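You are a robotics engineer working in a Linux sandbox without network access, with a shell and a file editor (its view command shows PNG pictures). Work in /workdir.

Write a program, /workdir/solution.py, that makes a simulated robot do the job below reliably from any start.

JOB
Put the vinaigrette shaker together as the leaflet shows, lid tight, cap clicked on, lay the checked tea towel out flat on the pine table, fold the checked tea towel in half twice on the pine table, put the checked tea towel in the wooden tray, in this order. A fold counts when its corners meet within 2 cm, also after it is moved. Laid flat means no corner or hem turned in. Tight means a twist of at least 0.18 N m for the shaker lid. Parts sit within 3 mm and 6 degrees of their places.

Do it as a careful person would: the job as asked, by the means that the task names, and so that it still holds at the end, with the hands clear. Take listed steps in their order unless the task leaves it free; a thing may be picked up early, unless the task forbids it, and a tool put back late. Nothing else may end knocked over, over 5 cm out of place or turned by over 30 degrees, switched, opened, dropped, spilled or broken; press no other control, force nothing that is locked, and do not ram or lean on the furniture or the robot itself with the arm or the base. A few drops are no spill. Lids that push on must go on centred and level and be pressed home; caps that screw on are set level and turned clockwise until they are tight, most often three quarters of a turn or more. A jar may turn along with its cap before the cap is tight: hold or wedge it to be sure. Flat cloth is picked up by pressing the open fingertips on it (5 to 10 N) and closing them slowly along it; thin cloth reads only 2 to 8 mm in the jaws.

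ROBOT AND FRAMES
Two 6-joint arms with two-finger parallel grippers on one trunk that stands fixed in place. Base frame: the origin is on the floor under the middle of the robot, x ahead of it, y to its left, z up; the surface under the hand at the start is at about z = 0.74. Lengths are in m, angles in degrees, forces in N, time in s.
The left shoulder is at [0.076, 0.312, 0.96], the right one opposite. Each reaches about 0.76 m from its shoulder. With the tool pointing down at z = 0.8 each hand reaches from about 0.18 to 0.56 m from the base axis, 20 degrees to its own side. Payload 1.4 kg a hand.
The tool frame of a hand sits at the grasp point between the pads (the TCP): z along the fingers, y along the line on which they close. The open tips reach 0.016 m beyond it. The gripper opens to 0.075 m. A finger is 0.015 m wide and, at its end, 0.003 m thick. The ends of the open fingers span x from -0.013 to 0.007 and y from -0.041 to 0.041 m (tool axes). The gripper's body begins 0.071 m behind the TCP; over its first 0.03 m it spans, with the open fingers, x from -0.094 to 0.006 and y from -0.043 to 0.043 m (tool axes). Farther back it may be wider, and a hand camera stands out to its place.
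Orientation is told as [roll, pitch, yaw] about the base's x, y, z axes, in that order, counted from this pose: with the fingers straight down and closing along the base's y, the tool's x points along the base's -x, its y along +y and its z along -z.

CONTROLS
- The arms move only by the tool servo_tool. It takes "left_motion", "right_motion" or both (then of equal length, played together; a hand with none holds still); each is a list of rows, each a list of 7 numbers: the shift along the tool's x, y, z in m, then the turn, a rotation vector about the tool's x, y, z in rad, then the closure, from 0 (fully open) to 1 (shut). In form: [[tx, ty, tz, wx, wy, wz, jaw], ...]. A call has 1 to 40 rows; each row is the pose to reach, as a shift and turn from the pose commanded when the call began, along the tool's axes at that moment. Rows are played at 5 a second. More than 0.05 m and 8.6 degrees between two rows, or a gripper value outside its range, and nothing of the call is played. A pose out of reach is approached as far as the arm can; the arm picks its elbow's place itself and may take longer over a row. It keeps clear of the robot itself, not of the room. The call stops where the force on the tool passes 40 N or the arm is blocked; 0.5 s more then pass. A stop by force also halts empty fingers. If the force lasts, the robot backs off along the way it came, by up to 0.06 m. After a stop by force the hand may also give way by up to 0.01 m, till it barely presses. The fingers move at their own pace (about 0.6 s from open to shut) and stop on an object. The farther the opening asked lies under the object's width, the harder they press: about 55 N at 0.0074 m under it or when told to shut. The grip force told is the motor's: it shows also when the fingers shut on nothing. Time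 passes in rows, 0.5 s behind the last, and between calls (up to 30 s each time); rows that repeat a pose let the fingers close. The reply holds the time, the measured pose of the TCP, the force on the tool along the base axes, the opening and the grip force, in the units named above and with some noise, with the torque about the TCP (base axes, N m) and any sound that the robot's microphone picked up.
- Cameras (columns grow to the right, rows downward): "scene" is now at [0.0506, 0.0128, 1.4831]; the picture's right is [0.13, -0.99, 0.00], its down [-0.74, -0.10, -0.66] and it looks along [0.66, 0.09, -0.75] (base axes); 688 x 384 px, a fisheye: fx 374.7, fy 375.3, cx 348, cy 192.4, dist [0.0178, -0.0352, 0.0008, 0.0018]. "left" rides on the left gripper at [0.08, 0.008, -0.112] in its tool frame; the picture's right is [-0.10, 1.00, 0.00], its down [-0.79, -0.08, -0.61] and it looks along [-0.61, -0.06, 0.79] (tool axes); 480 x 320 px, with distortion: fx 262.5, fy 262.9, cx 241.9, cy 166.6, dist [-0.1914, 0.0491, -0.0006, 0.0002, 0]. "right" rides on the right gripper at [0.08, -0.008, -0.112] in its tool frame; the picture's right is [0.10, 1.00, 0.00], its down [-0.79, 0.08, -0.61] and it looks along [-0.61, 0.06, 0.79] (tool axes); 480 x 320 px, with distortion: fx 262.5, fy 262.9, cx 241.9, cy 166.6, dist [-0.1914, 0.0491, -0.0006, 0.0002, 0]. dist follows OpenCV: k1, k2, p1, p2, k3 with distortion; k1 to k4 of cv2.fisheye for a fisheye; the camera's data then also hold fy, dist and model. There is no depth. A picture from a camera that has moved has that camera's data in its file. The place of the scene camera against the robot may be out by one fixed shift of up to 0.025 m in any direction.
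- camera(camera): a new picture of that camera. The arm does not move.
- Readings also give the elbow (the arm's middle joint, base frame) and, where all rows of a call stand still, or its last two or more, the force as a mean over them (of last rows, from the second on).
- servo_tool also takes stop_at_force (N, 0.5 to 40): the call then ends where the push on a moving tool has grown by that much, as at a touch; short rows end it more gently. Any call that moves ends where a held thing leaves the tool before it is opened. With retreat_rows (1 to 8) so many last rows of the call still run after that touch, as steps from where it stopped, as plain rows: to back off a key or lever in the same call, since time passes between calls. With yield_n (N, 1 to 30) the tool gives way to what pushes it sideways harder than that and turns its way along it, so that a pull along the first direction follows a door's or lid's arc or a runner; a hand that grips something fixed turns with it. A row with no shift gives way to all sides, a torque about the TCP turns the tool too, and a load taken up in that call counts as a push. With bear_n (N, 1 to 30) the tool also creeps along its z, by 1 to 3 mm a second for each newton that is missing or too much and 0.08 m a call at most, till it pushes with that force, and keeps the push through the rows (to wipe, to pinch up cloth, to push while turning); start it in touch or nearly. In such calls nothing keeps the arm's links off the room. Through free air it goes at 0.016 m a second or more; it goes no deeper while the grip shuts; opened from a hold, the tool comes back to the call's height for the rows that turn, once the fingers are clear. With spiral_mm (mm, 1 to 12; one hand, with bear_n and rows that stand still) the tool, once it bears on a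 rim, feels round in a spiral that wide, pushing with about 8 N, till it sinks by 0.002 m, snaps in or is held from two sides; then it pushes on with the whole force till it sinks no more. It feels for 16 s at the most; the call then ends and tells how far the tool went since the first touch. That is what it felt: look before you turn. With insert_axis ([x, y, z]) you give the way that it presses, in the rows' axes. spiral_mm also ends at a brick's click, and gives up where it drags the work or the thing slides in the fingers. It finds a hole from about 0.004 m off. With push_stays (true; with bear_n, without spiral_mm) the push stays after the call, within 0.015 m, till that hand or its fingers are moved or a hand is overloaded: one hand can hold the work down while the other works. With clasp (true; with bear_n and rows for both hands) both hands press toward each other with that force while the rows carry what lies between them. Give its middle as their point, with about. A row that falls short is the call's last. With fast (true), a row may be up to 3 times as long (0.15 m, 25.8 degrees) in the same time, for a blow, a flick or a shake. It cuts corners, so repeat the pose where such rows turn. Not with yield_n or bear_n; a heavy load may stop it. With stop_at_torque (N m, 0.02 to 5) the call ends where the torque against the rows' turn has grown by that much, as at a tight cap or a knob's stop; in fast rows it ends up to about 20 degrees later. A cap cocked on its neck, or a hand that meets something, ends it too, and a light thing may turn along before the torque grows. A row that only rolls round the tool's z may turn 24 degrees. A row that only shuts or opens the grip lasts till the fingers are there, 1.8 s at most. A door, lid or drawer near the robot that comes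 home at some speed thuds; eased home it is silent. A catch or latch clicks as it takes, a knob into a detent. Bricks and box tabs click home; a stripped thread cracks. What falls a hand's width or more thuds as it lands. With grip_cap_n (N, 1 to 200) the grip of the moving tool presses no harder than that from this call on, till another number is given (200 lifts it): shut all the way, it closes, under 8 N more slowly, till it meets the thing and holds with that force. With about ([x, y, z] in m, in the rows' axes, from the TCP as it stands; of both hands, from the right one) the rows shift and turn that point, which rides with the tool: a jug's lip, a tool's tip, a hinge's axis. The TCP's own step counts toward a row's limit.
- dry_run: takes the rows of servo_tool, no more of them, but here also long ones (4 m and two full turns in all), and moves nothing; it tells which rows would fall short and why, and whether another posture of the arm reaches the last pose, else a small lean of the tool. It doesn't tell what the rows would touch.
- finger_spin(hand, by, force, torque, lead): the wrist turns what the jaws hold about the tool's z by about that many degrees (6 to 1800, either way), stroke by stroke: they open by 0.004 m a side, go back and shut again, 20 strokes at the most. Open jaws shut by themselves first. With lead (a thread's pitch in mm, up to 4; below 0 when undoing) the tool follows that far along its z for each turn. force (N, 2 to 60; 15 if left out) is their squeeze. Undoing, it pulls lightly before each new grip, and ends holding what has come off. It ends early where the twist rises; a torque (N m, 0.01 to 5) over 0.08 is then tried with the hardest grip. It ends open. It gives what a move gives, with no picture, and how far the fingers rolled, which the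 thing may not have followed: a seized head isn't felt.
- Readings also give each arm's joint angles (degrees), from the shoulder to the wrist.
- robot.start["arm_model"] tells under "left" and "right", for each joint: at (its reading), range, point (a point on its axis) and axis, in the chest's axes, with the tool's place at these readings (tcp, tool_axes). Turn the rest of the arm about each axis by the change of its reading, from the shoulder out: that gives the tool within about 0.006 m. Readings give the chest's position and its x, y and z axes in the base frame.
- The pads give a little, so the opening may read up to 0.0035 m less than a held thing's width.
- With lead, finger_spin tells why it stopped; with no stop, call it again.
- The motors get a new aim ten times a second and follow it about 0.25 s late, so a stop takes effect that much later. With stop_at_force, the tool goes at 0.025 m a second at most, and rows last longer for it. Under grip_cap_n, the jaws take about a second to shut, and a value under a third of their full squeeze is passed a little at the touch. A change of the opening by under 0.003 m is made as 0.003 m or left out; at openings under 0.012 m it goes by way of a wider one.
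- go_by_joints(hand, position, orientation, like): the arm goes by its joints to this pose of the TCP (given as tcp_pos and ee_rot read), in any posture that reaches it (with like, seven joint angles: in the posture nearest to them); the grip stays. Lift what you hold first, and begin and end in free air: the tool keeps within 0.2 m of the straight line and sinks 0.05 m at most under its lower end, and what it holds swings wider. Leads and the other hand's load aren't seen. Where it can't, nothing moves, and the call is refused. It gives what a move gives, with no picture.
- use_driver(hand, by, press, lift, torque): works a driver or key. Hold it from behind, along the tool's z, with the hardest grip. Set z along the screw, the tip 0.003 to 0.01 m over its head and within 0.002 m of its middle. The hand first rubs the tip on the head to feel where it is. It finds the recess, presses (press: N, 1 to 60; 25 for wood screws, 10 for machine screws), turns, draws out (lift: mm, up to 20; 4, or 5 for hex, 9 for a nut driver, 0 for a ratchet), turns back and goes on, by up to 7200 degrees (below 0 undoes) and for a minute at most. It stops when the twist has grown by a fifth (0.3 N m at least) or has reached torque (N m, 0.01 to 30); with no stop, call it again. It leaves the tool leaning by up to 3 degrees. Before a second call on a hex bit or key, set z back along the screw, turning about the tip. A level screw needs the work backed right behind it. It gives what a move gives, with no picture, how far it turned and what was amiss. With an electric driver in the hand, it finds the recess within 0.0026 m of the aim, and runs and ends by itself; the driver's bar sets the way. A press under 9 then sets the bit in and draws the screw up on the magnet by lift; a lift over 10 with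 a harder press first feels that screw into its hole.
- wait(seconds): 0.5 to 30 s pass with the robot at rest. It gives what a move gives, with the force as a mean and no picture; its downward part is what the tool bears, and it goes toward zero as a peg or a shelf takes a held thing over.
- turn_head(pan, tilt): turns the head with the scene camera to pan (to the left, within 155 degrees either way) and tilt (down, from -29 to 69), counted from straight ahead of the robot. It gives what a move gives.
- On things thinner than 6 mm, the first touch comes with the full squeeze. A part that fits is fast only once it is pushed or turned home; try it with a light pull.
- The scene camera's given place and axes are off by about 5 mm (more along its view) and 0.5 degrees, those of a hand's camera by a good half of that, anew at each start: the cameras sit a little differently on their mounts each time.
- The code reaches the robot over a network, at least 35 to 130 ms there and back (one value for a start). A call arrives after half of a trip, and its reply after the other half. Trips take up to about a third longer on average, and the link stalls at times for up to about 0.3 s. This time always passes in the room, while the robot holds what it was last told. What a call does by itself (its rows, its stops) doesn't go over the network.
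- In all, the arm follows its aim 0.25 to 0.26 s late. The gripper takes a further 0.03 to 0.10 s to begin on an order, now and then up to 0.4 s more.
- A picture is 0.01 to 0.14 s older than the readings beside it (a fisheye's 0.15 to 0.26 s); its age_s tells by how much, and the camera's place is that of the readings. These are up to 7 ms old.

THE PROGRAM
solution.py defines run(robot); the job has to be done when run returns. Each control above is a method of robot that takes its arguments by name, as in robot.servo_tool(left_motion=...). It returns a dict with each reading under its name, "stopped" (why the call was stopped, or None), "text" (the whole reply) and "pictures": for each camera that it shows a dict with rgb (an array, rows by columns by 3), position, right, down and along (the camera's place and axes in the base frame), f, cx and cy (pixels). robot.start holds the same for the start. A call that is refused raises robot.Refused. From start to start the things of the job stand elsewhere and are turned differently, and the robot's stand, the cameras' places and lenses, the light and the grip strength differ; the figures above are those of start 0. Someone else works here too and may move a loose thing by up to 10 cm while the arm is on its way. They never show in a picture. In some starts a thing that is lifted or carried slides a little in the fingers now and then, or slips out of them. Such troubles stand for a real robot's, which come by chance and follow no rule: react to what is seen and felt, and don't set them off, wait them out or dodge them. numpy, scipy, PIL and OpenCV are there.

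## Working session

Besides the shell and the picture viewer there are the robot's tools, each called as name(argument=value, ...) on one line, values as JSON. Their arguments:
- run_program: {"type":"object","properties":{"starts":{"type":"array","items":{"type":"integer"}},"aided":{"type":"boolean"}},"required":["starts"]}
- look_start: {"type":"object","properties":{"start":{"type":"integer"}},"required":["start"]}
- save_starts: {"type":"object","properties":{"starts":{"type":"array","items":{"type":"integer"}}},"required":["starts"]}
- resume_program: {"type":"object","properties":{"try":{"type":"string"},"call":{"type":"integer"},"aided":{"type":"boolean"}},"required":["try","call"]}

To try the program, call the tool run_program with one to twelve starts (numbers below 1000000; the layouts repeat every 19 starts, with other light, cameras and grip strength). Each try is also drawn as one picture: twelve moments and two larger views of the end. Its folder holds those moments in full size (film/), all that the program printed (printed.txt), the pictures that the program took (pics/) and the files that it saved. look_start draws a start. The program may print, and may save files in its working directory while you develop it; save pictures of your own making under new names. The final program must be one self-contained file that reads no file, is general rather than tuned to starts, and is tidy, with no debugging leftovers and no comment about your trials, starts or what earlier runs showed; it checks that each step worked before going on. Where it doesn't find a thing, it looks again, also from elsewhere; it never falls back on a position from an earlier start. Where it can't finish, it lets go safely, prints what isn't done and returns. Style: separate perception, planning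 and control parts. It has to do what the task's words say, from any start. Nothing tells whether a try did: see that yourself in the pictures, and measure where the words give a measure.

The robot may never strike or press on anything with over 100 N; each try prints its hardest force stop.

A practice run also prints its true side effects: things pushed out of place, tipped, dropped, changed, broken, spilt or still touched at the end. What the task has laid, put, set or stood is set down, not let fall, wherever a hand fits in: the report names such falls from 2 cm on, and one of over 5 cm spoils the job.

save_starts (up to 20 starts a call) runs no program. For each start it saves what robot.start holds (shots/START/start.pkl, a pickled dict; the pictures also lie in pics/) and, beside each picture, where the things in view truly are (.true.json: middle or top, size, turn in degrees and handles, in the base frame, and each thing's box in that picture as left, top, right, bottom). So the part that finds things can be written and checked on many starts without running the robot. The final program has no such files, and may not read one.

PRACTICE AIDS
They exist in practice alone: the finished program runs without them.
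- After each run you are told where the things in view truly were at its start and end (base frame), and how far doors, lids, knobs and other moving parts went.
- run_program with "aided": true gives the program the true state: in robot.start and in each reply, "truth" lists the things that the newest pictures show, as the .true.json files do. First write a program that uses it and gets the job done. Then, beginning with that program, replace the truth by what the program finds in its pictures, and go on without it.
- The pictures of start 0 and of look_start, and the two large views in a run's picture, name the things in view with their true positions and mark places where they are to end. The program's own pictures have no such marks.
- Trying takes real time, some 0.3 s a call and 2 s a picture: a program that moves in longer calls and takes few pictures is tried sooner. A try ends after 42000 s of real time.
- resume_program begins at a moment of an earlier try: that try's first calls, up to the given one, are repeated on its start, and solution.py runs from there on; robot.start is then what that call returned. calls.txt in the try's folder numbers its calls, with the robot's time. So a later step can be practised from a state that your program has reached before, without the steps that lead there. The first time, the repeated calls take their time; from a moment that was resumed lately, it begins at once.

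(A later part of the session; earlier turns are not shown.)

resume_program(try="050_start62", call=416, aided=true)

```text
start 62: the program ran to its end; ended at 975 s after 49 calls; force stops 0; side effects: checked towel is still touched; picture: runs/068_start62/film.png
truly, at the start (base frame, m): vinaigrette shaker middle [0.567, 0.199, 0.767], turned 81.0 degrees; strainer insert middle [0.406, 0.342, 0.754], turned -126.0 degrees; shaker lid middle [0.308, 0.396, 0.764], turned -136.0 degrees; spout cap middle [0.326, 0.236, 0.755], turned -21.0 degrees; checked tea towel middle [0.373, -0.029, 0.764], its own corners [[0.402, -0.084, 0.741], [0.246, 0.004, 0.741], [0.295, -0.092, 0.743], [0.57, -0.007, 0.741]], 16% lying open; pine table top [0.535, -0.05, 0.74], turned -90.0 degrees; linen tray top [0.336, -0.437, 0.745], turned -99.0 degrees; prep board middle [0.36, 0.296, 0.743], turned -94.0 degrees
truly, at the end (base frame, m): vinaigrette shaker middle [0.387, 0.424, 0.8], turned 4.0 degrees; shaker lid middle [0.387, 0.424, 0.862], turned 98.0 degrees; spout cap middle [0.387, 0.424, 0.878], turned 9.0 degrees; checked tea towel middle [0.549, -0.012, 0.745], its own corners [[0.602, -0.143, 0.744], [0.446, 0.021, 0.761], [0.615, -0.156, 0.741], [0.611, -0.148, 0.742]], 26% lying open; pine table top [0.535, -0.05, 0.74], turned -90.0 degrees; shaker leaflet middle [0.772, 0.039, 0.873], turned -96.0 degrees; prep board middle [0.36, 0.296, 0.743], turned -94.0 degrees; wooden tray middle [0.336, -0.437, 0.755], turned -99.0 degrees
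[429] rub right 24 F [-0.2 -0.6  6.9] [-4.6 -1.1  6.4] down [-2, 2, 7] asked [45, 0, 0] went [47, 0, 4] press [[0, 0, 0], [0, 0, 0], [-1, 2, 1], [-1, 2, 0]] slid [[50, -5, 1], [49, -5, 1], [52, 6, -2], [51, 6, 0]] lift [[0, 0, 0], [1, 0, 0], [0, 0, 0], [1, 0, 0]]
[432] moved c1-c0 [4, 9, 0] c2-c3 [4, -10, 2] c3-c0 [350, -28, 0] max 356 top 0.762
[433] sheet [367, 251] c1-c0 [4, 9, 0] c2-c3 [4, -10, 2] c3-c0 [350, -28, 0] max 356 top 0.762
[435] corner left ([0, -18, 0], 119, {})
[435] gaps 0.3914 0.06045 43.4
[442] level left [-19, -4] 1.86
[446] plough left open 0.0036 0.0024 down [-5, 5, 2] went 17 held {} moved [[-2, 1, 0], [-1, -1, -1], [0, 1, 0], [-1, 2, -1]]
[448] corner right ([-6, 5, 0], 94, {0: [4, -2, 6], 1: [9, 5, 5]})
[448] gaps 0.05306 0.03501 39.1
[453] level right [13, 9, 2] -1.99
[457] plough right open 0.0016 0.0016 down [-4, -3, 10] went 25 held {0: [3, -17, -10], 1: [-7, -2, -12]} moved [[25, 6, 0], [10, 14, -1], [-2, 0, -1], [-2, -1, 0]]
[460] under left ([-8, -20, 0], 97, {})
[461] under right ([-12, -7, 0], 92, {2: [3, 2, 7], 3: [-2, 12, 5]})
[465] landed c1-c0 [-156, 164, 17] c2-c3 [4, -8, -1] c3-c0 [9, -5, -2] max 246 top 0.77 moved [[-3, -8, -6], [-2, -10, -3]] [[2, 0, 12], [0, 0, 15]]
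[465] a:[g] for a,g in goals.items()},gap=gap,push=push,least=rows,hold=3,free=False); break
    ~~~~~~~~~~^^^^^^^^^^^^^^^^^^^^^^^^^^^^^^^^^^^^^^^^^^^^^^^^^^^^^^^^^^^^^^^^^^^^^^^^^^^^^^^^^
  File "solution.py", line 1799, in follow
    raise Trouble(f"a pose is out of the {arm.name} arm's reach")
<run_path>.Trouble: a pose is out of the left arm's reach

real 161 calls 465
```

```bash
cd /workdir/dev; python3 v9.py 068_start62:433:465 4 0.9 s
```

```text
[433, 435, 443, 446, 448, 454, 457, 460, 461, 464, 465]
```

View /workdir/view/a.png

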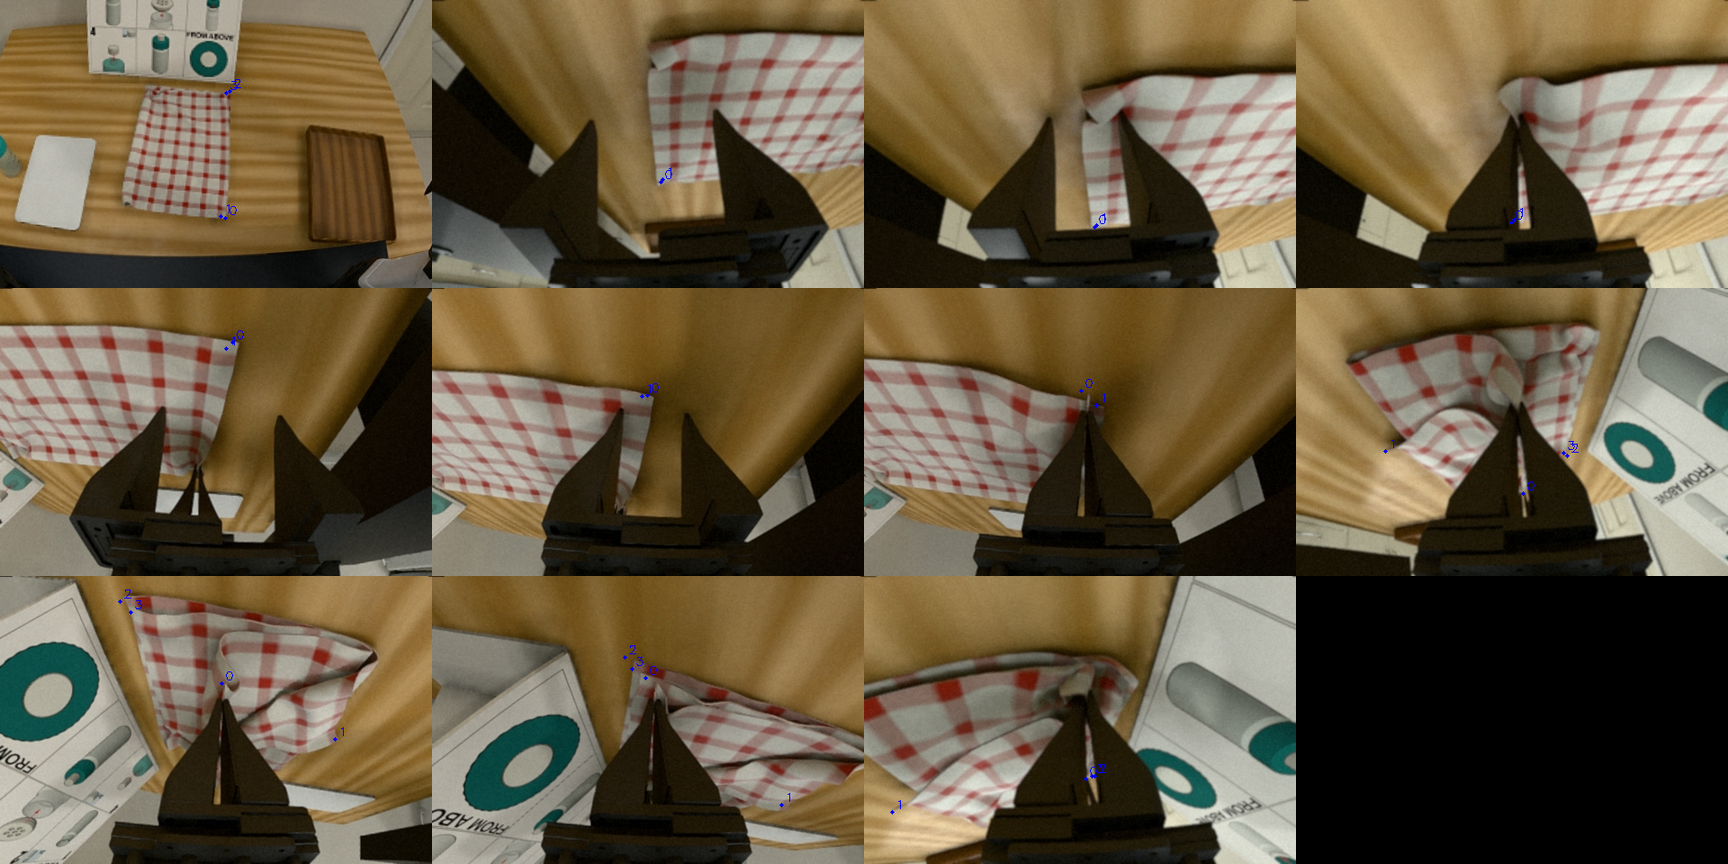

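```bash
cd /workdir/dev; cat >> xm.py <<'EOF'
def nip(job,a,guess,yaws,inset=0.022,gap=0.04,force=7,lev=True):
    rig=job.rig; P=job.plan(a,guess.tip+guess.inward*inset,yaws,gap); c=corner_seen(job,a,guess,P); pose=P.shifted(at_height(c.tip-guess.tip,0))
    c0=C(); pose=job.press_on(a,pose,gap,force,0.0015)
    if lev: pose=level(job,a,pose,gap)
    p0=fingertips(a); rig.look(a); shut(job,[a],8); o=a.opening; job.grips[a]=0; rig.straight({a:pose.raised(0.006)},pace=0.01); rig.look(a)
    trace('nip',a.name,'yaw',round(yaw_of(P)),'lean',round(angle_between(P.R[:,2],-UP)),'open',o,a.opening,'down',mm(p0-c.tip-guess.inward*inset),'held',near_truth(fingertips(a)),'moved',[mm(d) for d in C()-c0],level=0); job.check_grips(); return c
def hold2(job,inset=0.024,gap=0.04):
    rig=job.rig; S=Sheet(job.survey(),0); w=S.yaw
    for a in rig.arms: nip(job,a,Corner(S.at(-S.size[0]/2,a.side*S.size[1]/2),heading(w-45*a.side)),[(0,w-45*a.side)],inset,gap)
    checkpoint('held2',rig,(job.layout,job.parts,(job.spread,[S.at(S.size[0]/2,a.side*S.size[1]/2) for a in rig.arms],w)))
def turn2(job,dyaw,inset=0.024,floor=0.006,pitch=0,gap=0.03,wipe=0):
    rig=job.rig; L,R=rig.arms; job.spread,tips,w=job.spread; c=C(); tips[1]=at_height((c[2]+c[3])/2,TABLE); job.grips={L:0,R:0}
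    ends={a:t+heading(w-135*a.side)*inset for a,t in zip(rig.arms,tips)}; y0={a:station_of(a).yaw for a in rig.arms}; y1={a:y0[a]-dyaw*a.side for a in rig.arms}
    def way(a):
        p,q=a.target.to_base(TIPS),ends[a]; r=norm(q-p)/2
        return [(at_height(p+(q-p)*s,TABLE+h*r),y0[a]+(y1[a]-y0[a])*min(1.3*s,1),pitch) for s,h in [(0.03,0.25),(0.15,0.6),(0.33,0.8),(0.52,0.75),(0.75,0.5),(0.92,0.22)]]
    go(job,{a:way(a) for a in rig.arms},hold=2); rig.look(R)
    go(job,{a:[(ends[a]+UP*(floor+0.005),y1[a],pitch)] for a in rig.arms},pace=0.006); rig.look(R); rig.look(L)
    trace('landed',*gaps(),'moved',mm(C()[2:]-c[2:]),'tips',mm(fingertips(R)-ends[R]),near_truth(fingertips(R)),level=0); c=C()
    job.grips.clear(); shut(job,[L,R],5,gap); rig.look(R); trace('opened',mm(C()-c),level=0)
    if wipe: rig.straight({a:a.target.shifted(heading(w+45*a.side)*wipe) for a in rig.arms},pace=0.008); rig.look(R)
    rig.straight({a:overhead(a,a.target,a.target.p[2]+0.05) for a in rig.arms},pace=0.012,hold=1); rig.look(R); trace('lifted',mm(C()-c),level=0); away(job,'fold2')
EOF
./mk.sh xm.py 050_start62 fold1 'S=Sheet(job.survey(),0); rub(job,R,S.at(0.1,0),vec(0.025,0,0),30,4,gap=0.05); away(job,"moved"); hold2(job); job.spread=unplain(pickle.loads(LOG["states"]["held2"][1]))[2][2]; turn2(job,80)'
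```

```text
resume 050_start62 call 416
```

resume_program(try="050_start62", call=416, aided=true)

```text
start 62: the program ran to its end; ended at 951 s after 34 calls; force stops 0; side effects: checked towel is still touched; picture: runs/069_start62/film.png
truly, at the start (base frame, m): vinaigrette shaker middle [0.567, 0.199, 0.767], turned 81.0 degrees; strainer insert middle [0.406, 0.342, 0.754], turned -126.0 degrees; shaker lid middle [0.308, 0.396, 0.764], turned -136.0 degrees; spout cap middle [0.326, 0.236, 0.755], turned -21.0 degrees; checked tea towel middle [0.373, -0.029, 0.764], its own corners [[0.402, -0.084, 0.741], [0.246, 0.004, 0.741], [0.295, -0.092, 0.743], [0.57, -0.007, 0.741]], 16% lying open; pine table top [0.535, -0.05, 0.74], turned -90.0 degrees; linen tray top [0.336, -0.437, 0.745], turned -99.0 degrees; prep board middle [0.36, 0.296, 0.743], turned -94.0 degrees
truly, at the end (base frame, m): checked tea towel middle [0.425, -0.009, 0.744], its own corners [[0.232, -0.093, 0.745], [0.237, -0.093, 0.743], [0.588, -0.149, 0.747], [0.582, -0.139, 0.745]], 47% lying open; pine table top [0.535, -0.05, 0.74], turned -90.0 degrees; linen tray top [0.336, -0.437, 0.745], turned -99.0 degrees; prep board middle [0.36, 0.296, 0.743], turned -94.0 degrees; wooden tray middle [0.336, -0.437, 0.755], turned -99.0 degrees
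[430] rub right 24 F [ 0.  -0.6  5.8] [-3.4 -0.6  5.6] down [-4, 1, 7] asked [25, 0, 0] went [24, -4, 1] press [[0, 0, 0], [0, 0, 0], [-1, 2, 1], [-1, 2, 0]] slid [[22, -5, 1], [22, -5, 1], [23, 0, -2], [23, 0, 0]] lift [[0, 0, 0], [0, 0, 0], [1, -1, 0], [1, -1, 0]]
[433] moved c1-c0 [4, 9, 0] c2-c3 [4, -10, 2] c3-c0 [350, -35, 0] max 357 top 0.762
[436] corner left ([4, -10, 0], 110, {})
[446] level left [-13, -19, -16, -9, 3] -1.89
[450] nip left yaw -52 lean 0 open 0.0016 0.0016 down [-4, 2, 1] held {} moved [[-6, 18, -1], [-5, 9, -3], [-4, 7, -1], [-6, 7, -1]]
[450] guess.tip+guess.inward*inset,yaws,gap); c=corner_seen(job,a,guess,P); pose=P.shifted(at_height(c.tip-guess.tip,0))
                   ~~~~~~~~^^^^^^^^^^^^^^^^^^^^^^^^^^^^^^^^^^^^^^^^^
  File "solution.py", line 2273, in plan
    raise Trouble(f"the {arm.name} hand cannot get at the towel")
<run_path>.Trouble: the right hand cannot get at the towel

real 146 calls 450
```

```bash
cd /workdir/dev; python3 - <<'EOF'
s=open('xm.py').read()
s=s.replace("""    for a in rig.arms: nip(job,a,Corner(S.at(-S.size[0]/2,a.side*S.size[1]/2),heading(w-45*a.side)),[(0,w-45*a.side)],inset,gap)
""","""    for a in rig.arms[::-1]:
        nip(job,a,Corner(S.at(-S.size[0]/2,a.side*S.size[1]/2),heading(w-45*a.side)),[(0,w-45*a.side),(2,w-60*a.side)],inset,gap)
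        if a.side<0: rig.straight({a:a.target.turned(rotation(vec(25,0,0)),a.target.to_base(TIPS)).raised(0.003)})
""").replace("y0={a:station_of(a).yaw for a in rig.arms}","y0={a:w-45*a.side for a in rig.arms}")
open('xm.py','w').write(s)
EOF
./mk.sh xm.py 069_start62 moved 'hold2(job); job.spread=unplain(pickle.loads(LOG["states"]["held2"][1]))[2][2]; turn2(job,80)'; cat fake.py | head -40; timeout 300 python3 fk.py 069_start62 moved 2>&1 | tail -20
```

```text
resume 069_start62 call 433
"""A kinematic stand-in that replays one scene picture, to catch plain errors in motion code."""
from env import *
class FakeRig(Rig):
    def __init__(s,run,cp='cal'):
        s.L=load_log(run); st=unplain(pickle.loads(s.L['states'][cp][1])); s.arms,s.scene_error,s.extra=st; s.left,s.right=s.arms; s.sounds=[]; s.rows=0; sol_dev.RIG[0]=s; s.views=[]; s.room=None; s.worst=1
    def _servo(s,arms,motions,options):
        s.rows+=len(next(iter(motions.values())))
        for a in arms: a.q=a.goal.copy(); a.opening=max(a.gap,0.002); a.force=-a.load*1.2
        return False
    def play(s,tracks,**o):
        if s.room:
            for a,steps in tracks.items():
                for st in steps:
                    P=a.chain.true_pose(st.q,a.errors); c=s.room.distance(P.to_base(gripper_points(st.gap)))
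                    if c<0.008: print('  close',a.name,P.p,round(c,3))
        return Rig.play(s,tracks,**o)
    def look(s,arm=None): return s.view
def guard_play(s,tracks,**o):
    n=len(next(iter(tracks.values()))); g=[arm_gap(s.arms,{a:a.chain.true_pose(tracks[a][k].q,a.errors) for a in tracks}) for k in range(n)]; b=[body_gap(a,st.q) for a in tracks for st in tracks[a]]
    if min(g)<0.028 or min(b)<0.003: print('  guard',round(min(g),3),np.argmin(g),n,round(min(b),3),[tracks[a][-1] and a.chain.forward(tracks[a][-1].q).p for a in tracks])
    return _play(s,tracks,**o)
_play=FakeRig.play; FakeRig.play=guard_play
[0] corner right ([1, 0, 0], 87, {0: [0, 3, 6], 1: [4, 12, 6]})
[0] level right [0] 0
[0] nip right yaw 38 lean 16 open 0.002 0.002 down [0, 0, 6] held {0: [-19, -12, -6], 1: [-15, -3, -6]} moved [[0, 0, 0], [0, 0, 0], [0, 0, 0], [0, 0, 0]]
[0] corner left ([5, -7, 0], 114, {})
[0] level left [0] -0
[0] nip left yaw -67 lean 16 open 0.002 0.002 down [0, 0, 6] held {} moved [[0, 0, 0], [0, 0, 0], [0, 0, 0], [0, 0, 0]]
  guard 0.006 5 23 0.034 [array([0.578, 0.081, 0.794]), array([ 0.553, -0.137,  0.784])]
  guard 0.007 3 7 0.178 [array([0.603, 0.079, 0.771]), array([ 0.579, -0.139,  0.759])]
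[0] landed c1-c0 [4, 9, 0] c2-c3 [4, -10, 2] c3-c0 [350, -35, 0] max 357 top 0.762 moved [[0, 0, 0], [0, 0, 0]] tips [0, 0, 11] {2: [17, -24, -3], 3: [13, -14, -5]}
[0] opened [[0, 0, 0], [0, 0, 0], [0, 0, 0], [0, 0, 0]]
  guard 0.007 0 6 0.179 [array([0.602, 0.079, 0.821]), array([ 0.578, -0.14 ,  0.809])]
[0] lifted [[0, 0, 0], [0, 0, 0], [0, 0, 0], [0, 0, 0]]
  guard 0.009 0 6 0.195 [array([0.601, 0.13 , 0.939]), array([ 0.575, -0.189,  0.927])]
[0] fold2 c1-c0 [4, 9, 0] c2-c3 [4, -10, 2] c3-c0 [350, -35, 0] max 357 top 0.762
2.9558496475219727 ['0.00639 [(14, 13, -132, 0), (11, 10, 118, 0)]', '0.007275 [(16, 16, -132, 0), (12, 12, 118, 0)]']
rows 217
```

```bash
cd /workdir/dev; ./mk.sh xm.py 069_start62 moved 'hold2(job); job.spread=unplain(pickle.loads(LOG["states"]["held2"][1]))[2][2]; turn2(job,75,pitch=25)'; timeout 300 python3 fk.py 069_start62 moved 2>&1 | grep -E "guard|\[\("
```

```text
resume 069_start62 call 433
2.9856231212615967 ['0.03047 [(29, 26, -127, 0), (29, 26, 113, 0)]', '0.07442 [(27, 27, -127, 0), (26, 26, 113, 0)]']
```

resume_program(try="069_start62", call=433, aided=true)

```text
start 62: the program ran to its end; ended at 1018 s after 45 calls; force stops 0; side effects: none; picture: runs/070_start62/film.png
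truly, at the start (base frame, m): vinaigrette shaker middle [0.567, 0.199, 0.767], turned 81.0 degrees; strainer insert middle [0.406, 0.342, 0.754], turned -126.0 degrees; shaker lid middle [0.308, 0.396, 0.764], turned -136.0 degrees; spout cap middle [0.326, 0.236, 0.755], turned -21.0 degrees; checked tea towel middle [0.373, -0.029, 0.764], its own corners [[0.402, -0.084, 0.741], [0.246, 0.004, 0.741], [0.295, -0.092, 0.743], [0.57, -0.007, 0.741]], 16% lying open; pine table top [0.535, -0.05, 0.74], turned -90.0 degrees; linen tray top [0.336, -0.437, 0.745], turned -99.0 degrees; prep board middle [0.36, 0.296, 0.743], turned -94.0 degrees
truly, at the end (base frame, m): vinaigrette shaker middle [0.387, 0.424, 0.8], turned 4.0 degrees; shaker lid middle [0.387, 0.424, 0.862], turned 98.0 degrees; spout cap middle [0.387, 0.424, 0.878], turned 9.0 degrees; checked tea towel middle [0.547, -0.031, 0.747], its own corners [[0.543, -0.14, 0.761], [0.554, -0.123, 0.763], [0.601, -0.164, 0.742], [0.596, -0.16, 0.743]], 22% lying open; pine table top [0.535, -0.05, 0.74], turned -90.0 degrees; linen tray top [0.336, -0.437, 0.745], turned -99.0 degrees; wooden tray middle [0.336, -0.437, 0.755], turned -99.0 degrees; prep board middle [0.36, 0.296, 0.743], turned -94.0 degrees
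[436] corner right ([-2, -1, 0], 87, {0: [4, 4, 6], 1: [8, 13, 6]})
[446] level right [13, 11, 9, 9, 7] 0.38
[450] nip right yaw 38 lean 16 open 0.0028 0.0028 down [-2, -1, 12] held {0: [-13, -9, 6], 1: [-8, -6, -6]} moved [[3, -1, 28], [4, -7, 16], [-18, -9, -1], [-21, -10, 0]]
[453] corner left ([-17, -35, 0], 106, {})
[462] level left [18, 16, 15, 0] 1.08
[466] nip left yaw -67 lean 16 open 0.0056 0.0042 down [-4, 1, 2] held {} moved [[1, 2, 1], [2, 2, 1], [3, 5, -1], [2, 5, -1]]
[471] landed c1-c0 [-4, 13, -3] c2-c3 [5, -6, 0] c3-c0 [29, -8, -1] max 47 top 0.774 moved [[25, 3, 0], [28, 1, 1]] tips [-5, 14, 13] {0: [14, -20, -6], 1: [10, -7, -9], 2: [48, -34, -7], 3: [43, -28, -7]}
[473] opened [[-9, 6, 7], [-2, 16, 22], [-1, -5, 1], [-2, -6, 1]]
[475] lifted [[-26, 2, 14], [-11, 6, 19], [-2, -8, -4], [-2, -10, -3]]
[478] fold2 c1-c0 [11, 17, 2] c2-c3 [5, -4, -1] c3-c0 [53, -20, -18] max 66 top 0.779
real 370 calls 478
```

```bash
cd /workdir/dev; python3 v9.py 070_start62:433:478 4 0.9 s
```

```text
[434, 436, 447, 450, 453, 463, 466, 468, 470, 471, 473, 475, 478]
```

View /workdir/view/a.png

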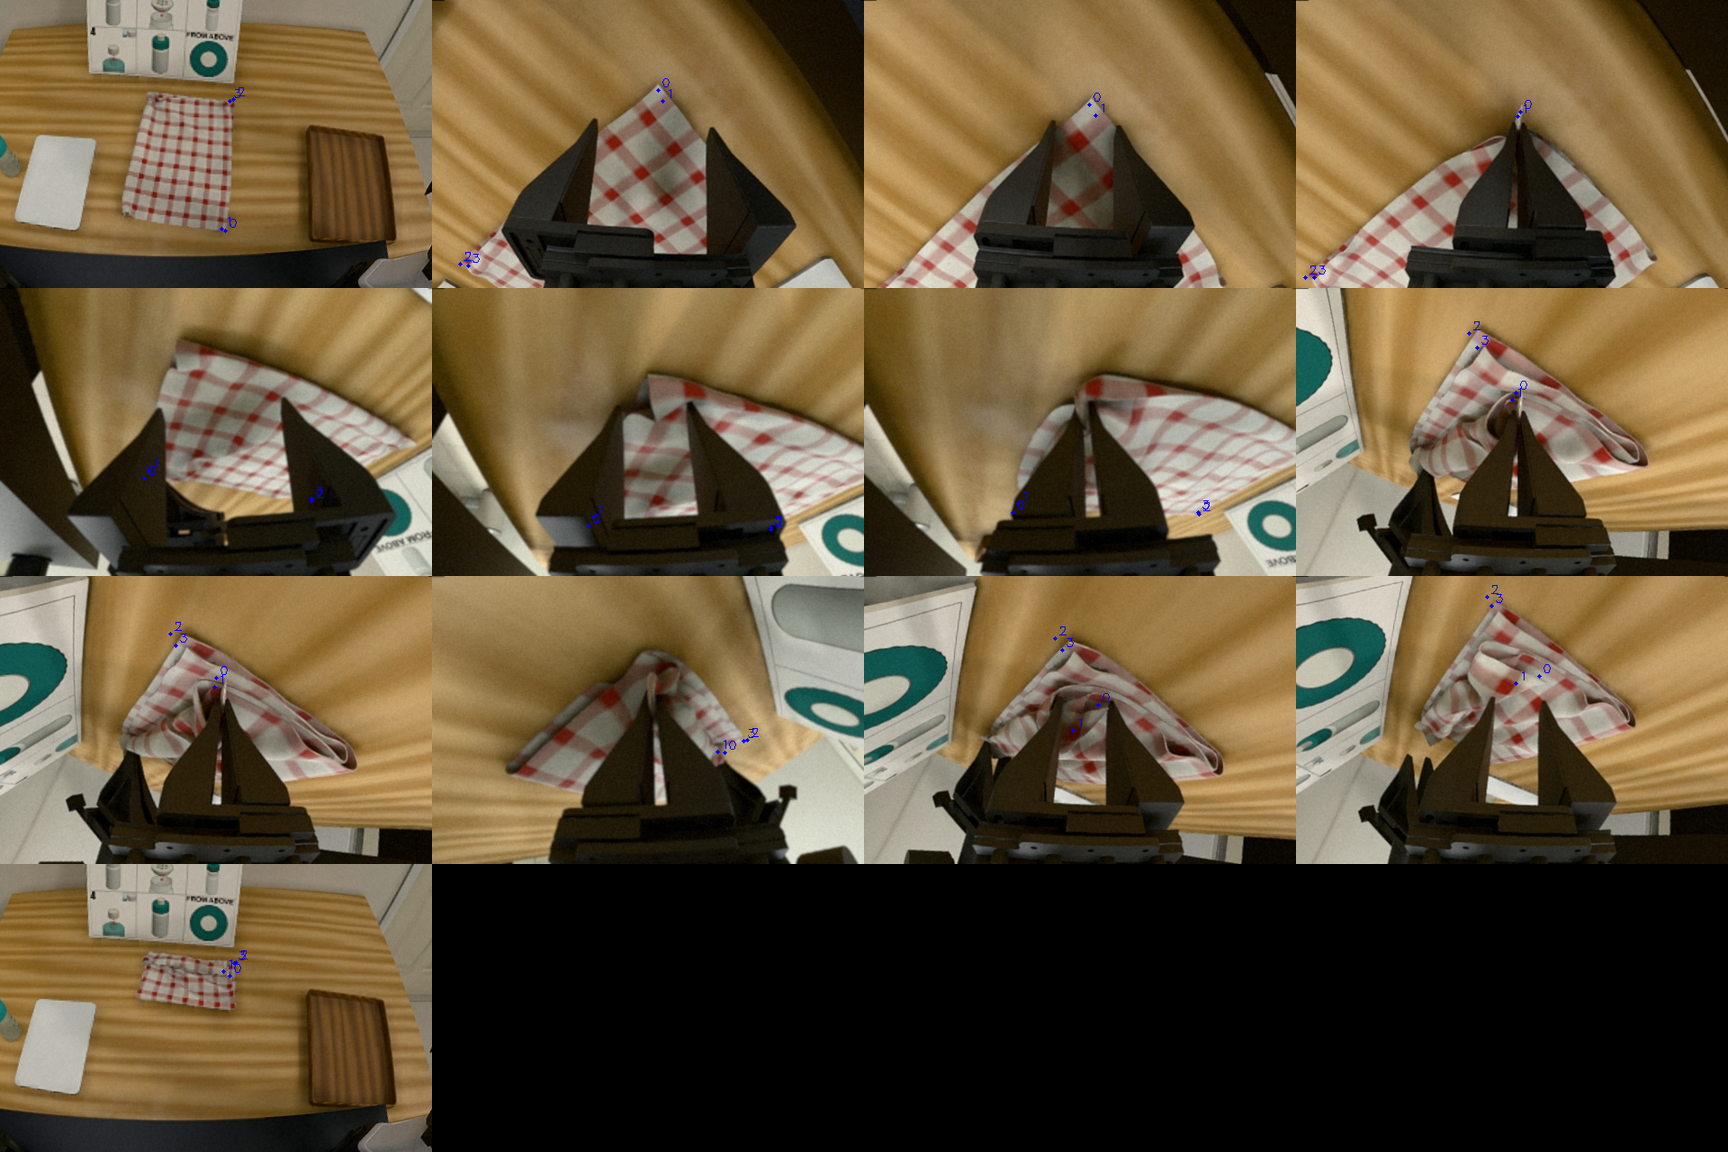

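```bash
cd /workdir/dev; cat >> xm.py <<'EOF'
def ridge(job,a,guess,inward,yaw,pitch,strip=0.009,gap=0.028,side=0.022,force=7):
    rig=job.rig; u=heading(inward); v=heading(bearing(guess.inward)+wrap(bearing(guess.inward)-inward)); off=u*(strip+gap/2)+v*side; axes=tool_axes(yaw,pitch)
    c=corner_seen(job,a,guess,tips_at(guess.tip+off,axes)); pose=tips_at(at_height(c.tip+off,TABLE+0.002),axes)
    c0=C(); pose=level(job,a,job.press_on(a,pose,gap,force,0.0015),gap)
    p0=fingertips(a); rig.look(a); shut(job,[a],8); o=a.opening; job.grips[a]=0; rig.straight({a:pose.raised(0.006)},pace=0.01); rig.look(a)
    trace('ridge',a.name,'open',o,a.opening,'down',mm(p0-c.tip-off),'held',near_truth(fingertips(a)),'moved',[mm(d) for d in C()-c0],level=0); job.check_grips(); return c
def hold3(job,pitch=16,**k):
    rig=job.rig; S=Sheet(job.survey(),0); w=S.yaw
    for a in rig.arms: ridge(job,a,Corner(S.at(-S.size[0]/2,a.side*S.size[1]/2),heading(w-45*a.side)),w,w-90*a.side,pitch,**k)
    c=C(); job.spread=(job.spread,[S.at(S.size[0]/2,a.side*S.size[1]/2) for a in rig.arms],w); checkpoint('held2',rig,(job.layout,job.parts,job.spread))
def turn3(job,depth=0.037,side=0.022,floor=0.008,pitch=18,gap=0.03,wipe=0,path=((0.03,0.28),(0.14,0.62),(0.32,0.85),(0.52,0.9),(0.74,0.7),(0.88,0.42))):
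    rig=job.rig; L,R=rig.arms; job.spread,tips,w=job.spread; c=C(); job.grips={L:0,R:0}; u=heading(w); span=at_height(L.target.to_base(TIPS)-R.target.to_base(TIPS),0)
    def ends():
        e=at_height(C()[2:].mean(0),TABLE)-u*depth+heading(w+90)*side; return {R:e,L:e+heading(w+90)*norm(span)}
    st=lambda a,p:(p,w-90*a.side,pitch)
    def way(a):
        p,q=a.target.to_base(TIPS),ends()[a]; r=norm(q-p)/2
        return [st(a,at_height(p+(q-p)*s,TABLE+h*r)) for s,h in path]
    go(job,{a:way(a) for a in rig.arms},hold=2); rig.look(R); trace('over',mm(C()[2:]-c[2:]),level=0)
    go(job,{a:[st(a,ends()[a]-u*0.012+UP*0.03)] for a in rig.arms},pace=0.01); rig.look(R); trace('near',mm(C()[2:]-c[2:]),level=0)
    go(job,{a:[st(a,ends()[a]+UP*(floor+0.005))] for a in rig.arms},pace=0.006); rig.look(R); rig.look(L)
    trace('landed',*gaps(),'moved',mm(C()[2:]-c[2:]),'tips',mm(fingertips(R)-ends()[R]),near_truth(fingertips(R)),level=0); c=C()
    job.spread=(job.spread,tips,w); checkpoint('landed',rig,(job.layout,job.parts,job.spread)); free3(job,gap,wipe)
def free3(job,gap=0.03,wipe=0,rise=0.0):
    rig=job.rig; L,R=rig.arms; job.spread,tips,w=job.spread; rig.look(R); c=C(); u=heading(w)
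    job.grips.clear(); shut(job,[L,R],5,gap); rig.look(R); trace('opened',mm(C()-c),level=0)
    if wipe: rig.straight({a:a.target.shifted(u*wipe+UP*rise) for a in rig.arms},pace=0.008); rig.look(R); trace('wiped',mm(C()-c),level=0)
    rig.straight({a:overhead(a,a.target,a.target.p[2]+0.05) for a in rig.arms},pace=0.012,hold=1); rig.look(R); trace('lifted',mm(C()-c),level=0); away(job,'fold2')
EOF
./mk.sh xm.py 069_start62 moved 'hold3(job); turn3(job)'; timeout 300 python3 fk.py 069_start62 moved 2>&1 | grep -E "guard|\[\(|Error|Trouble"
```

```text
resume 069_start62 call 433
2.6879324913024902 ['0.07112 [(22, 22, -97, 0), (22, 21, 83, 0)]', '0.07672 [(23, 23, -97, 0), (22, 22, 83, 0)]', '0.07631 [(23, 23, -97, 0), (22, 22, 83, 0)]']
```

resume_program(try="069_start62", call=433, aided=true)

```text
start 62: the program ran to its end; ended at 970 s after 17 calls; force stops 0; side effects: none; picture: runs/071_start62/film.png
truly, at the start (base frame, m): vinaigrette shaker middle [0.567, 0.199, 0.767], turned 81.0 degrees; strainer insert middle [0.406, 0.342, 0.754], turned -126.0 degrees; shaker lid middle [0.308, 0.396, 0.764], turned -136.0 degrees; spout cap middle [0.326, 0.236, 0.755], turned -21.0 degrees; checked tea towel middle [0.373, -0.029, 0.764], its own corners [[0.402, -0.084, 0.741], [0.246, 0.004, 0.741], [0.295, -0.092, 0.743], [0.57, -0.007, 0.741]], 16% lying open; pine table top [0.535, -0.05, 0.74], turned -90.0 degrees; linen tray top [0.336, -0.437, 0.745], turned -99.0 degrees; prep board middle [0.36, 0.296, 0.743], turned -94.0 degrees
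truly, at the end (base frame, m): checked tea towel middle [0.432, -0.014, 0.743], its own corners [[0.238, -0.11, 0.746], [0.242, -0.102, 0.745], [0.592, -0.156, 0.748], [0.587, -0.146, 0.746]], 50% lying open; pine table top [0.535, -0.05, 0.74], turned -90.0 degrees; linen tray top [0.336, -0.437, 0.745], turned -99.0 degrees; prep board middle [0.36, 0.296, 0.743], turned -94.0 degrees; wooden tray middle [0.336, -0.437, 0.755], turned -99.0 degrees
[436] corner left ([-3, -16, 0], 107, {})
[445] level left [-15, -8, -4] -0.99
[450] ridge left open 0.002 0 down [-4, 4, 3] held {} moved [[0, 1, 0], [0, 0, -1], [0, 0, 0], [-1, 0, 0]]
[450] ps(); return c
                                                                                                                                               ~~~~~~~~~~~~~~~^^
  File "solution.py", line 2329, in check_grips
    raise Dropped(f"the {arm.name} hand has no hold on the towel")
<run_path>.Dropped: the left hand has no hold on the towel

real 113 calls 450
```

```bash
cd /workdir/dev; python3 v9.py 071_start62:435:450 3 1.3; tail -n 22 ../runs/071_start62/trace.txt | cut -c1-160 | head -12
```

```text
[436, 446, 450]
[436] corner left ([-3, -16, 0], 107, {})
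[437] settle [(6.3)]
[438] settle [(5.4)]
[439] settle [(1.6)]
[443] pressed [-4.143  3.21  -0.507] 10 9.59
[445] level left [-15, -8, -4] -0.99
[447]    > stopped in row 6 (left hand): the held thing left the tool; the commanded pose is now the measured one
[450] ridge left open 0.002 0 down [-4, 4, 3] held {} moved [[0, 1, 0], [0, 0, -1], [0, 0, 0], [-1, 0, 0]]
[450] ps(); return c
                                                                                                                                               ~~~~~~~~~~~~~~~^^
  File "solution.py", line 2329, in check_grips
    raise Dropped(f"the {arm.name} hand has no hold on the towel")
```

View /workdir/view/a.png

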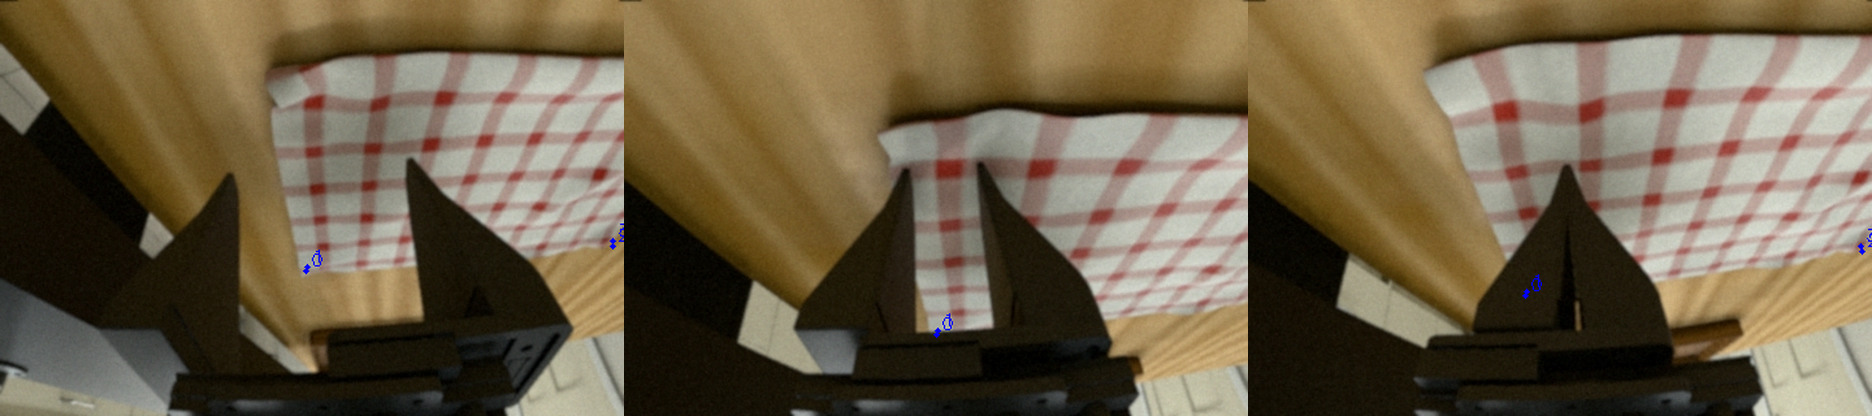

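```bash
cd /workdir/dev; cat >> xm.py <<'EOF'
def ridge(job,a,guess,inward,yaw,pitch,depth=0.044,gap=0.056,side=0.022,thick=0.002):
    u=heading(inward); v=heading(bearing(guess.inward)+wrap(bearing(guess.inward)-inward))
    c=corner_seen(job,a,guess,tips_at(guess.tip+v*side+u*0.02,tool_axes(yaw,pitch)))
    plough(job,a,c.tip+v*side,inward,yaw,pitch,depth=depth,gap=gap,thick=thick); return c
EOF
./mk.sh xm.py 069_start62 moved 'hold3(job,pitch=14); turn3(job,depth=0.042,gap=0.04)'; timeout 300 python3 fk.py 069_start62 moved 2>&1 | grep -E "guard|\[\(|Error|Trouble"
```

```text
resume 069_start62 call 433
2.704712390899658 ['0.06812 [(22, 22, -97, 0), (22, 21, 83, 0)]', '0.07623 [(22, 22, -97, 0), (22, 22, 83, 0)]', '0.07587 [(23, 23, -97, 0), (22, 22, 83, 0)]']
```

resume_program(try="069_start62", call=433, aided=true)

```text
start 62: the program ran to its end; ended at 1022 s after 46 calls; force stops 0; side effects: none; picture: runs/072_start62/film.png
truly, at the start (base frame, m): vinaigrette shaker middle [0.567, 0.199, 0.767], turned 81.0 degrees; strainer insert middle [0.406, 0.342, 0.754], turned -126.0 degrees; shaker lid middle [0.308, 0.396, 0.764], turned -136.0 degrees; spout cap middle [0.326, 0.236, 0.755], turned -21.0 degrees; checked tea towel middle [0.373, -0.029, 0.764], its own corners [[0.402, -0.084, 0.741], [0.246, 0.004, 0.741], [0.295, -0.092, 0.743], [0.57, -0.007, 0.741]], 16% lying open; pine table top [0.535, -0.05, 0.74], turned -90.0 degrees; linen tray top [0.336, -0.437, 0.745], turned -99.0 degrees; prep board middle [0.36, 0.296, 0.743], turned -94.0 degrees
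truly, at the end (base frame, m): vinaigrette shaker middle [0.387, 0.424, 0.8], turned 4.0 degrees; shaker lid middle [0.387, 0.424, 0.862], turned 98.0 degrees; spout cap middle [0.387, 0.424, 0.878], turned 9.0 degrees; checked tea towel middle [0.513, -0.021, 0.745], its own corners [[0.582, -0.149, 0.753], [0.557, -0.133, 0.752], [0.579, -0.156, 0.745], [0.578, -0.149, 0.745]], 26% lying open; pine table top [0.535, -0.05, 0.74], turned -90.0 degrees; linen tray top [0.336, -0.437, 0.745], turned -99.0 degrees; wooden tray middle [0.336, -0.437, 0.755], turned -99.0 degrees; prep board middle [0.36, 0.296, 0.743], turned -94.0 degrees
[436] corner left ([-2, -16, 0], 108, {})
[436] gaps 0.3757 0.04898 44.34
[449] level left [-36, -20, 36, 33, 25, 22] 0.63
[453] plough left open 0.0076 0.0022 down [-4, 3, 2] went 17 held {} moved [[-5, 10, -1], [-5, 11, -1], [-5, 5, -1], [-6, 5, -1]]
[455] corner right ([-10, 15, 0], 91, {0: [6, -2, 5], 1: [10, 8, 5]})
[455] gaps 0.0216 0.02116 41.23
[460] level right [31, 13, 8] -1.34
[464] plough right open 0.0032 0.0032 down [-1, -3, 10] went 30 held {0: [2, -9, 19], 1: [2, -4, 2]} moved [[45, 8, 31], [41, 3, 14], [-7, -3, 0], [-7, -2, 0]]
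[466] over [[0, 1, 1], [0, 0, 1]]
[468] near [[0, 1, 1], [0, 0, 1]]
[471] landed c1-c0 [2, 6, -16] c2-c3 [3, -8, 2] c3-c0 [31, -11, -29] max 47 top 0.779 moved [[-2, 0, 3], [0, -3, 3]] tips [6, 1, 16] {0: [0, -13, 21], 1: [2, -7, 5], 2: [34, -32, -6], 3: [31, -24, -8]}
[474] opened [[15, 1, 3], [5, -4, -8], [1, -2, -4], [1, -2, -2]]
[476] lifted [[38, -14, -24], [11, -4, -9], [1, -2, -5], [3, -3, -2]]
[479] fold2 c1-c0 [-25, 16, -1] c2-c3 [1, -7, 0] c3-c0 [-4, 0, -8] max 33 top 0.774
real 244 calls 479
```

```bash
cd /workdir/dev; python3 v9.py 072_start62:435:500 4 0.9 s
```

```text
[436, 450, 453, 455, 461, 464, 466, 468, 470, 471, 472, 474, 476, 479]
```

View /workdir/view/a.png

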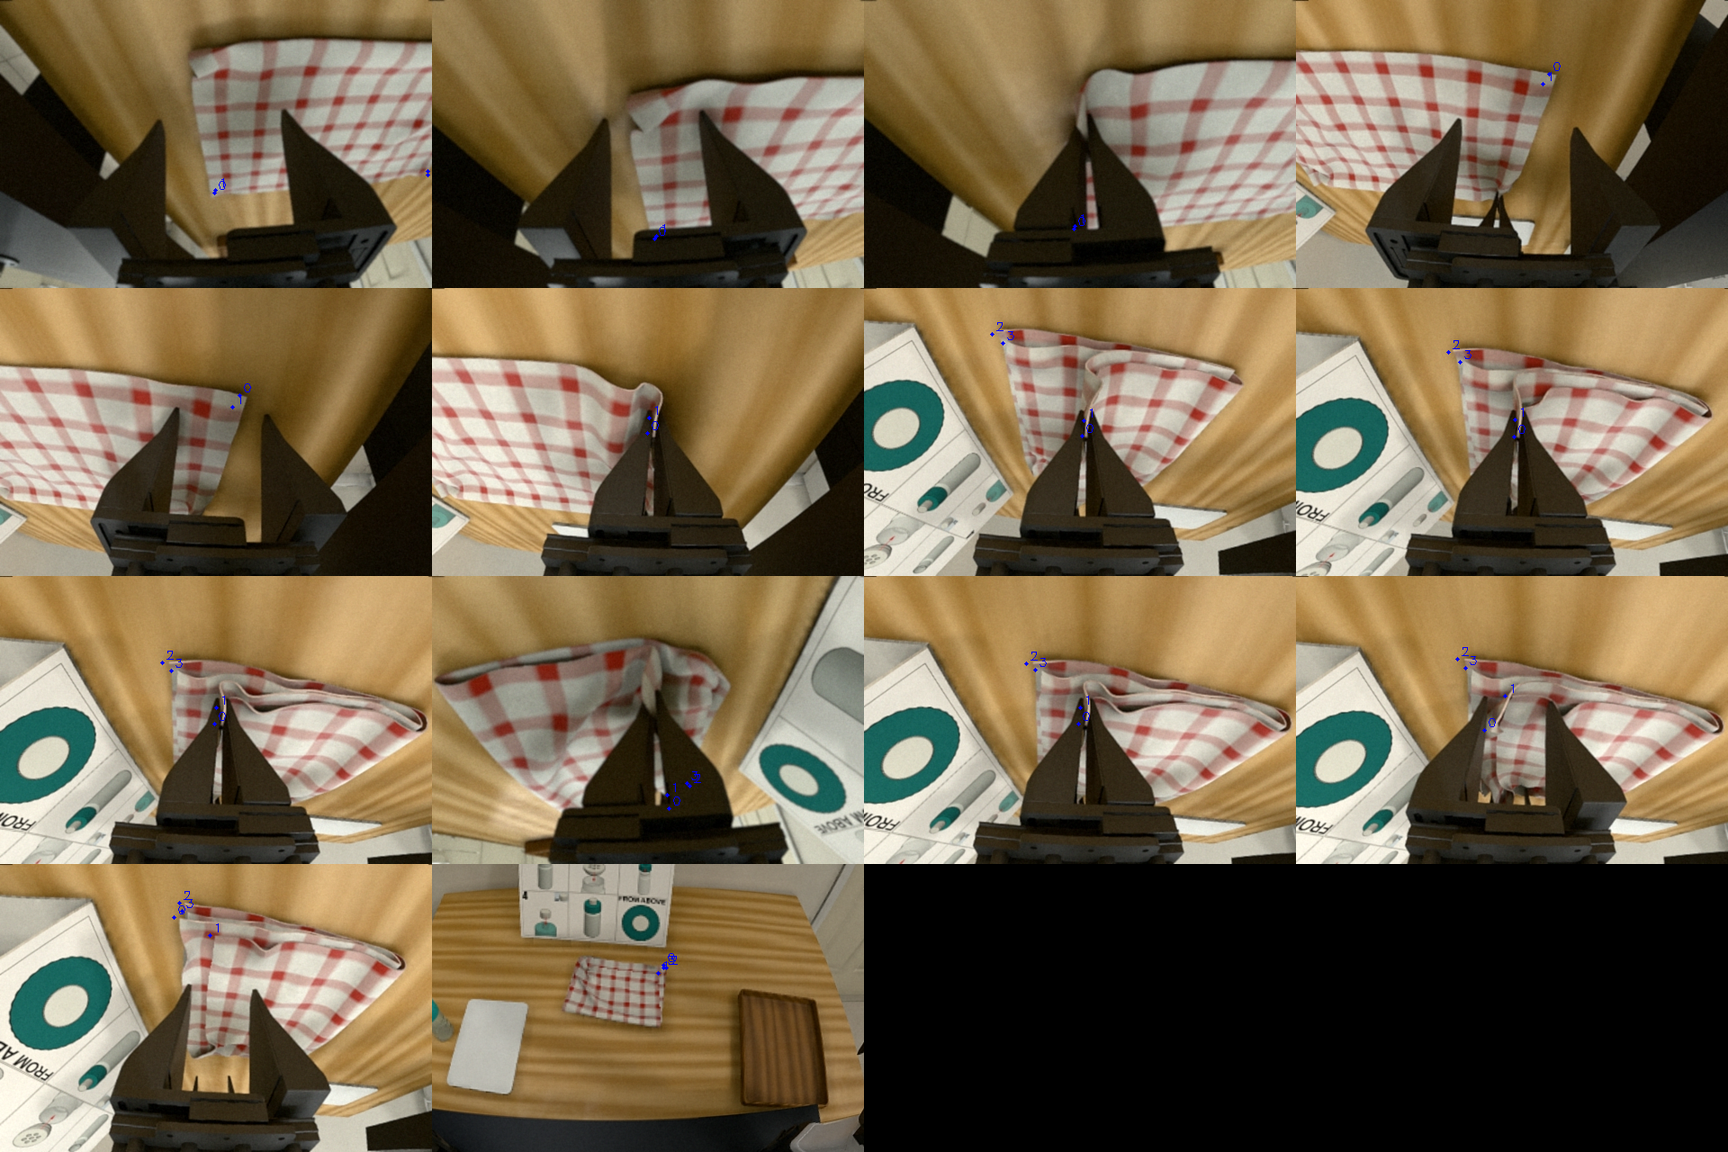

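```bash
cd /workdir/dev; ./mk.sh xm.py 072_start62 landed 'free3(job,0.03,0.06,-0.008)'
```

```text
resume 072_start62 call 471
```

resume_program(try="072_start62", call=471, aided=true)

```text
start 62: the program ran to its end; ended at 1003 s after 3 calls; force stops 0; side effects: checked towel is still touched; picture: runs/073_start62/film.png
truly, at the start (base frame, m): vinaigrette shaker middle [0.567, 0.199, 0.767], turned 81.0 degrees; strainer insert middle [0.406, 0.342, 0.754], turned -126.0 degrees; shaker lid middle [0.308, 0.396, 0.764], turned -136.0 degrees; spout cap middle [0.326, 0.236, 0.755], turned -21.0 degrees; checked tea towel middle [0.373, -0.029, 0.764], its own corners [[0.402, -0.084, 0.741], [0.246, 0.004, 0.741], [0.295, -0.092, 0.743], [0.57, -0.007, 0.741]], 16% lying open; pine table top [0.535, -0.05, 0.74], turned -90.0 degrees; linen tray top [0.336, -0.437, 0.745], turned -99.0 degrees; prep board middle [0.36, 0.296, 0.743], turned -94.0 degrees
truly, at the end (base frame, m): vinaigrette shaker middle [0.387, 0.424, 0.8], turned 4.0 degrees; shaker lid middle [0.387, 0.424, 0.862], turned 98.0 degrees; spout cap middle [0.387, 0.424, 0.878], turned 9.0 degrees; checked tea towel middle [0.512, -0.021, 0.746], its own corners [[0.546, -0.129, 0.779], [0.552, -0.131, 0.756], [0.579, -0.156, 0.746], [0.576, -0.148, 0.745]], 26% lying open; pine table top [0.535, -0.05, 0.74], turned -90.0 degrees; shaker leaflet middle [0.772, 0.039, 0.873], turned -96.0 degrees; prep board middle [0.36, 0.296, 0.743], turned -94.0 degrees; wooden tray middle [0.336, -0.437, 0.755], turned -99.0 degrees
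[474] opened [[2, 6, 2], [6, -2, -5], [1, -2, -4], [1, -2, -2]]
[474] ^^^^^^^^^^^^^^^^^^^^^^^^^^^^^^^^^^^^^^^^^^^^^^
                        for arm, pose in goals.items()}, **options)
                        ^^^^^^^^^^^^^^^^^^^^^^^^^^^^^^^^^^^^^^^^^^^
  File "solution.py", line 1799, in follow
    raise Trouble(f"a pose is out of the {arm.name} arm's reach")
<run_path>.Trouble: a pose is out of the left arm's reach

real 41 calls 474
```

```bash
cd /workdir/dev; python3 v9.py 073_start62:473:500 4 1 s
```

```text
[474]
```

View /workdir/view/a.png

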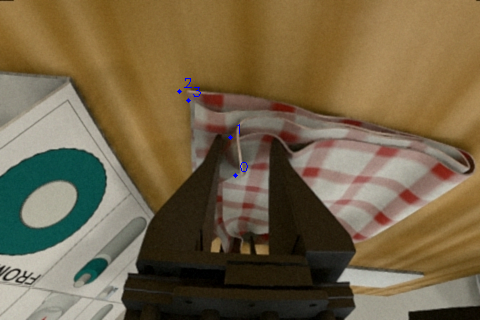

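```bash
cd /workdir/dev; sed -i 's/if wipe: rig.straight({a:a.target.shifted(u\*wipe+UP\*rise) for a in rig.arms},pace=0.008)/if wipe: go(job,{a:[(a.target.to_base(TIPS)+u*wipe*s+UP*rise,w-90*a.side,18) for s in (0.2,1)] for a in rig.arms},pace=0.008)/' xm.py; ./mk.sh xm.py 072_start62 landed 'free3(job,0.025,0.055,-0.008)'
```

```text
resume 072_start62 call 471
```

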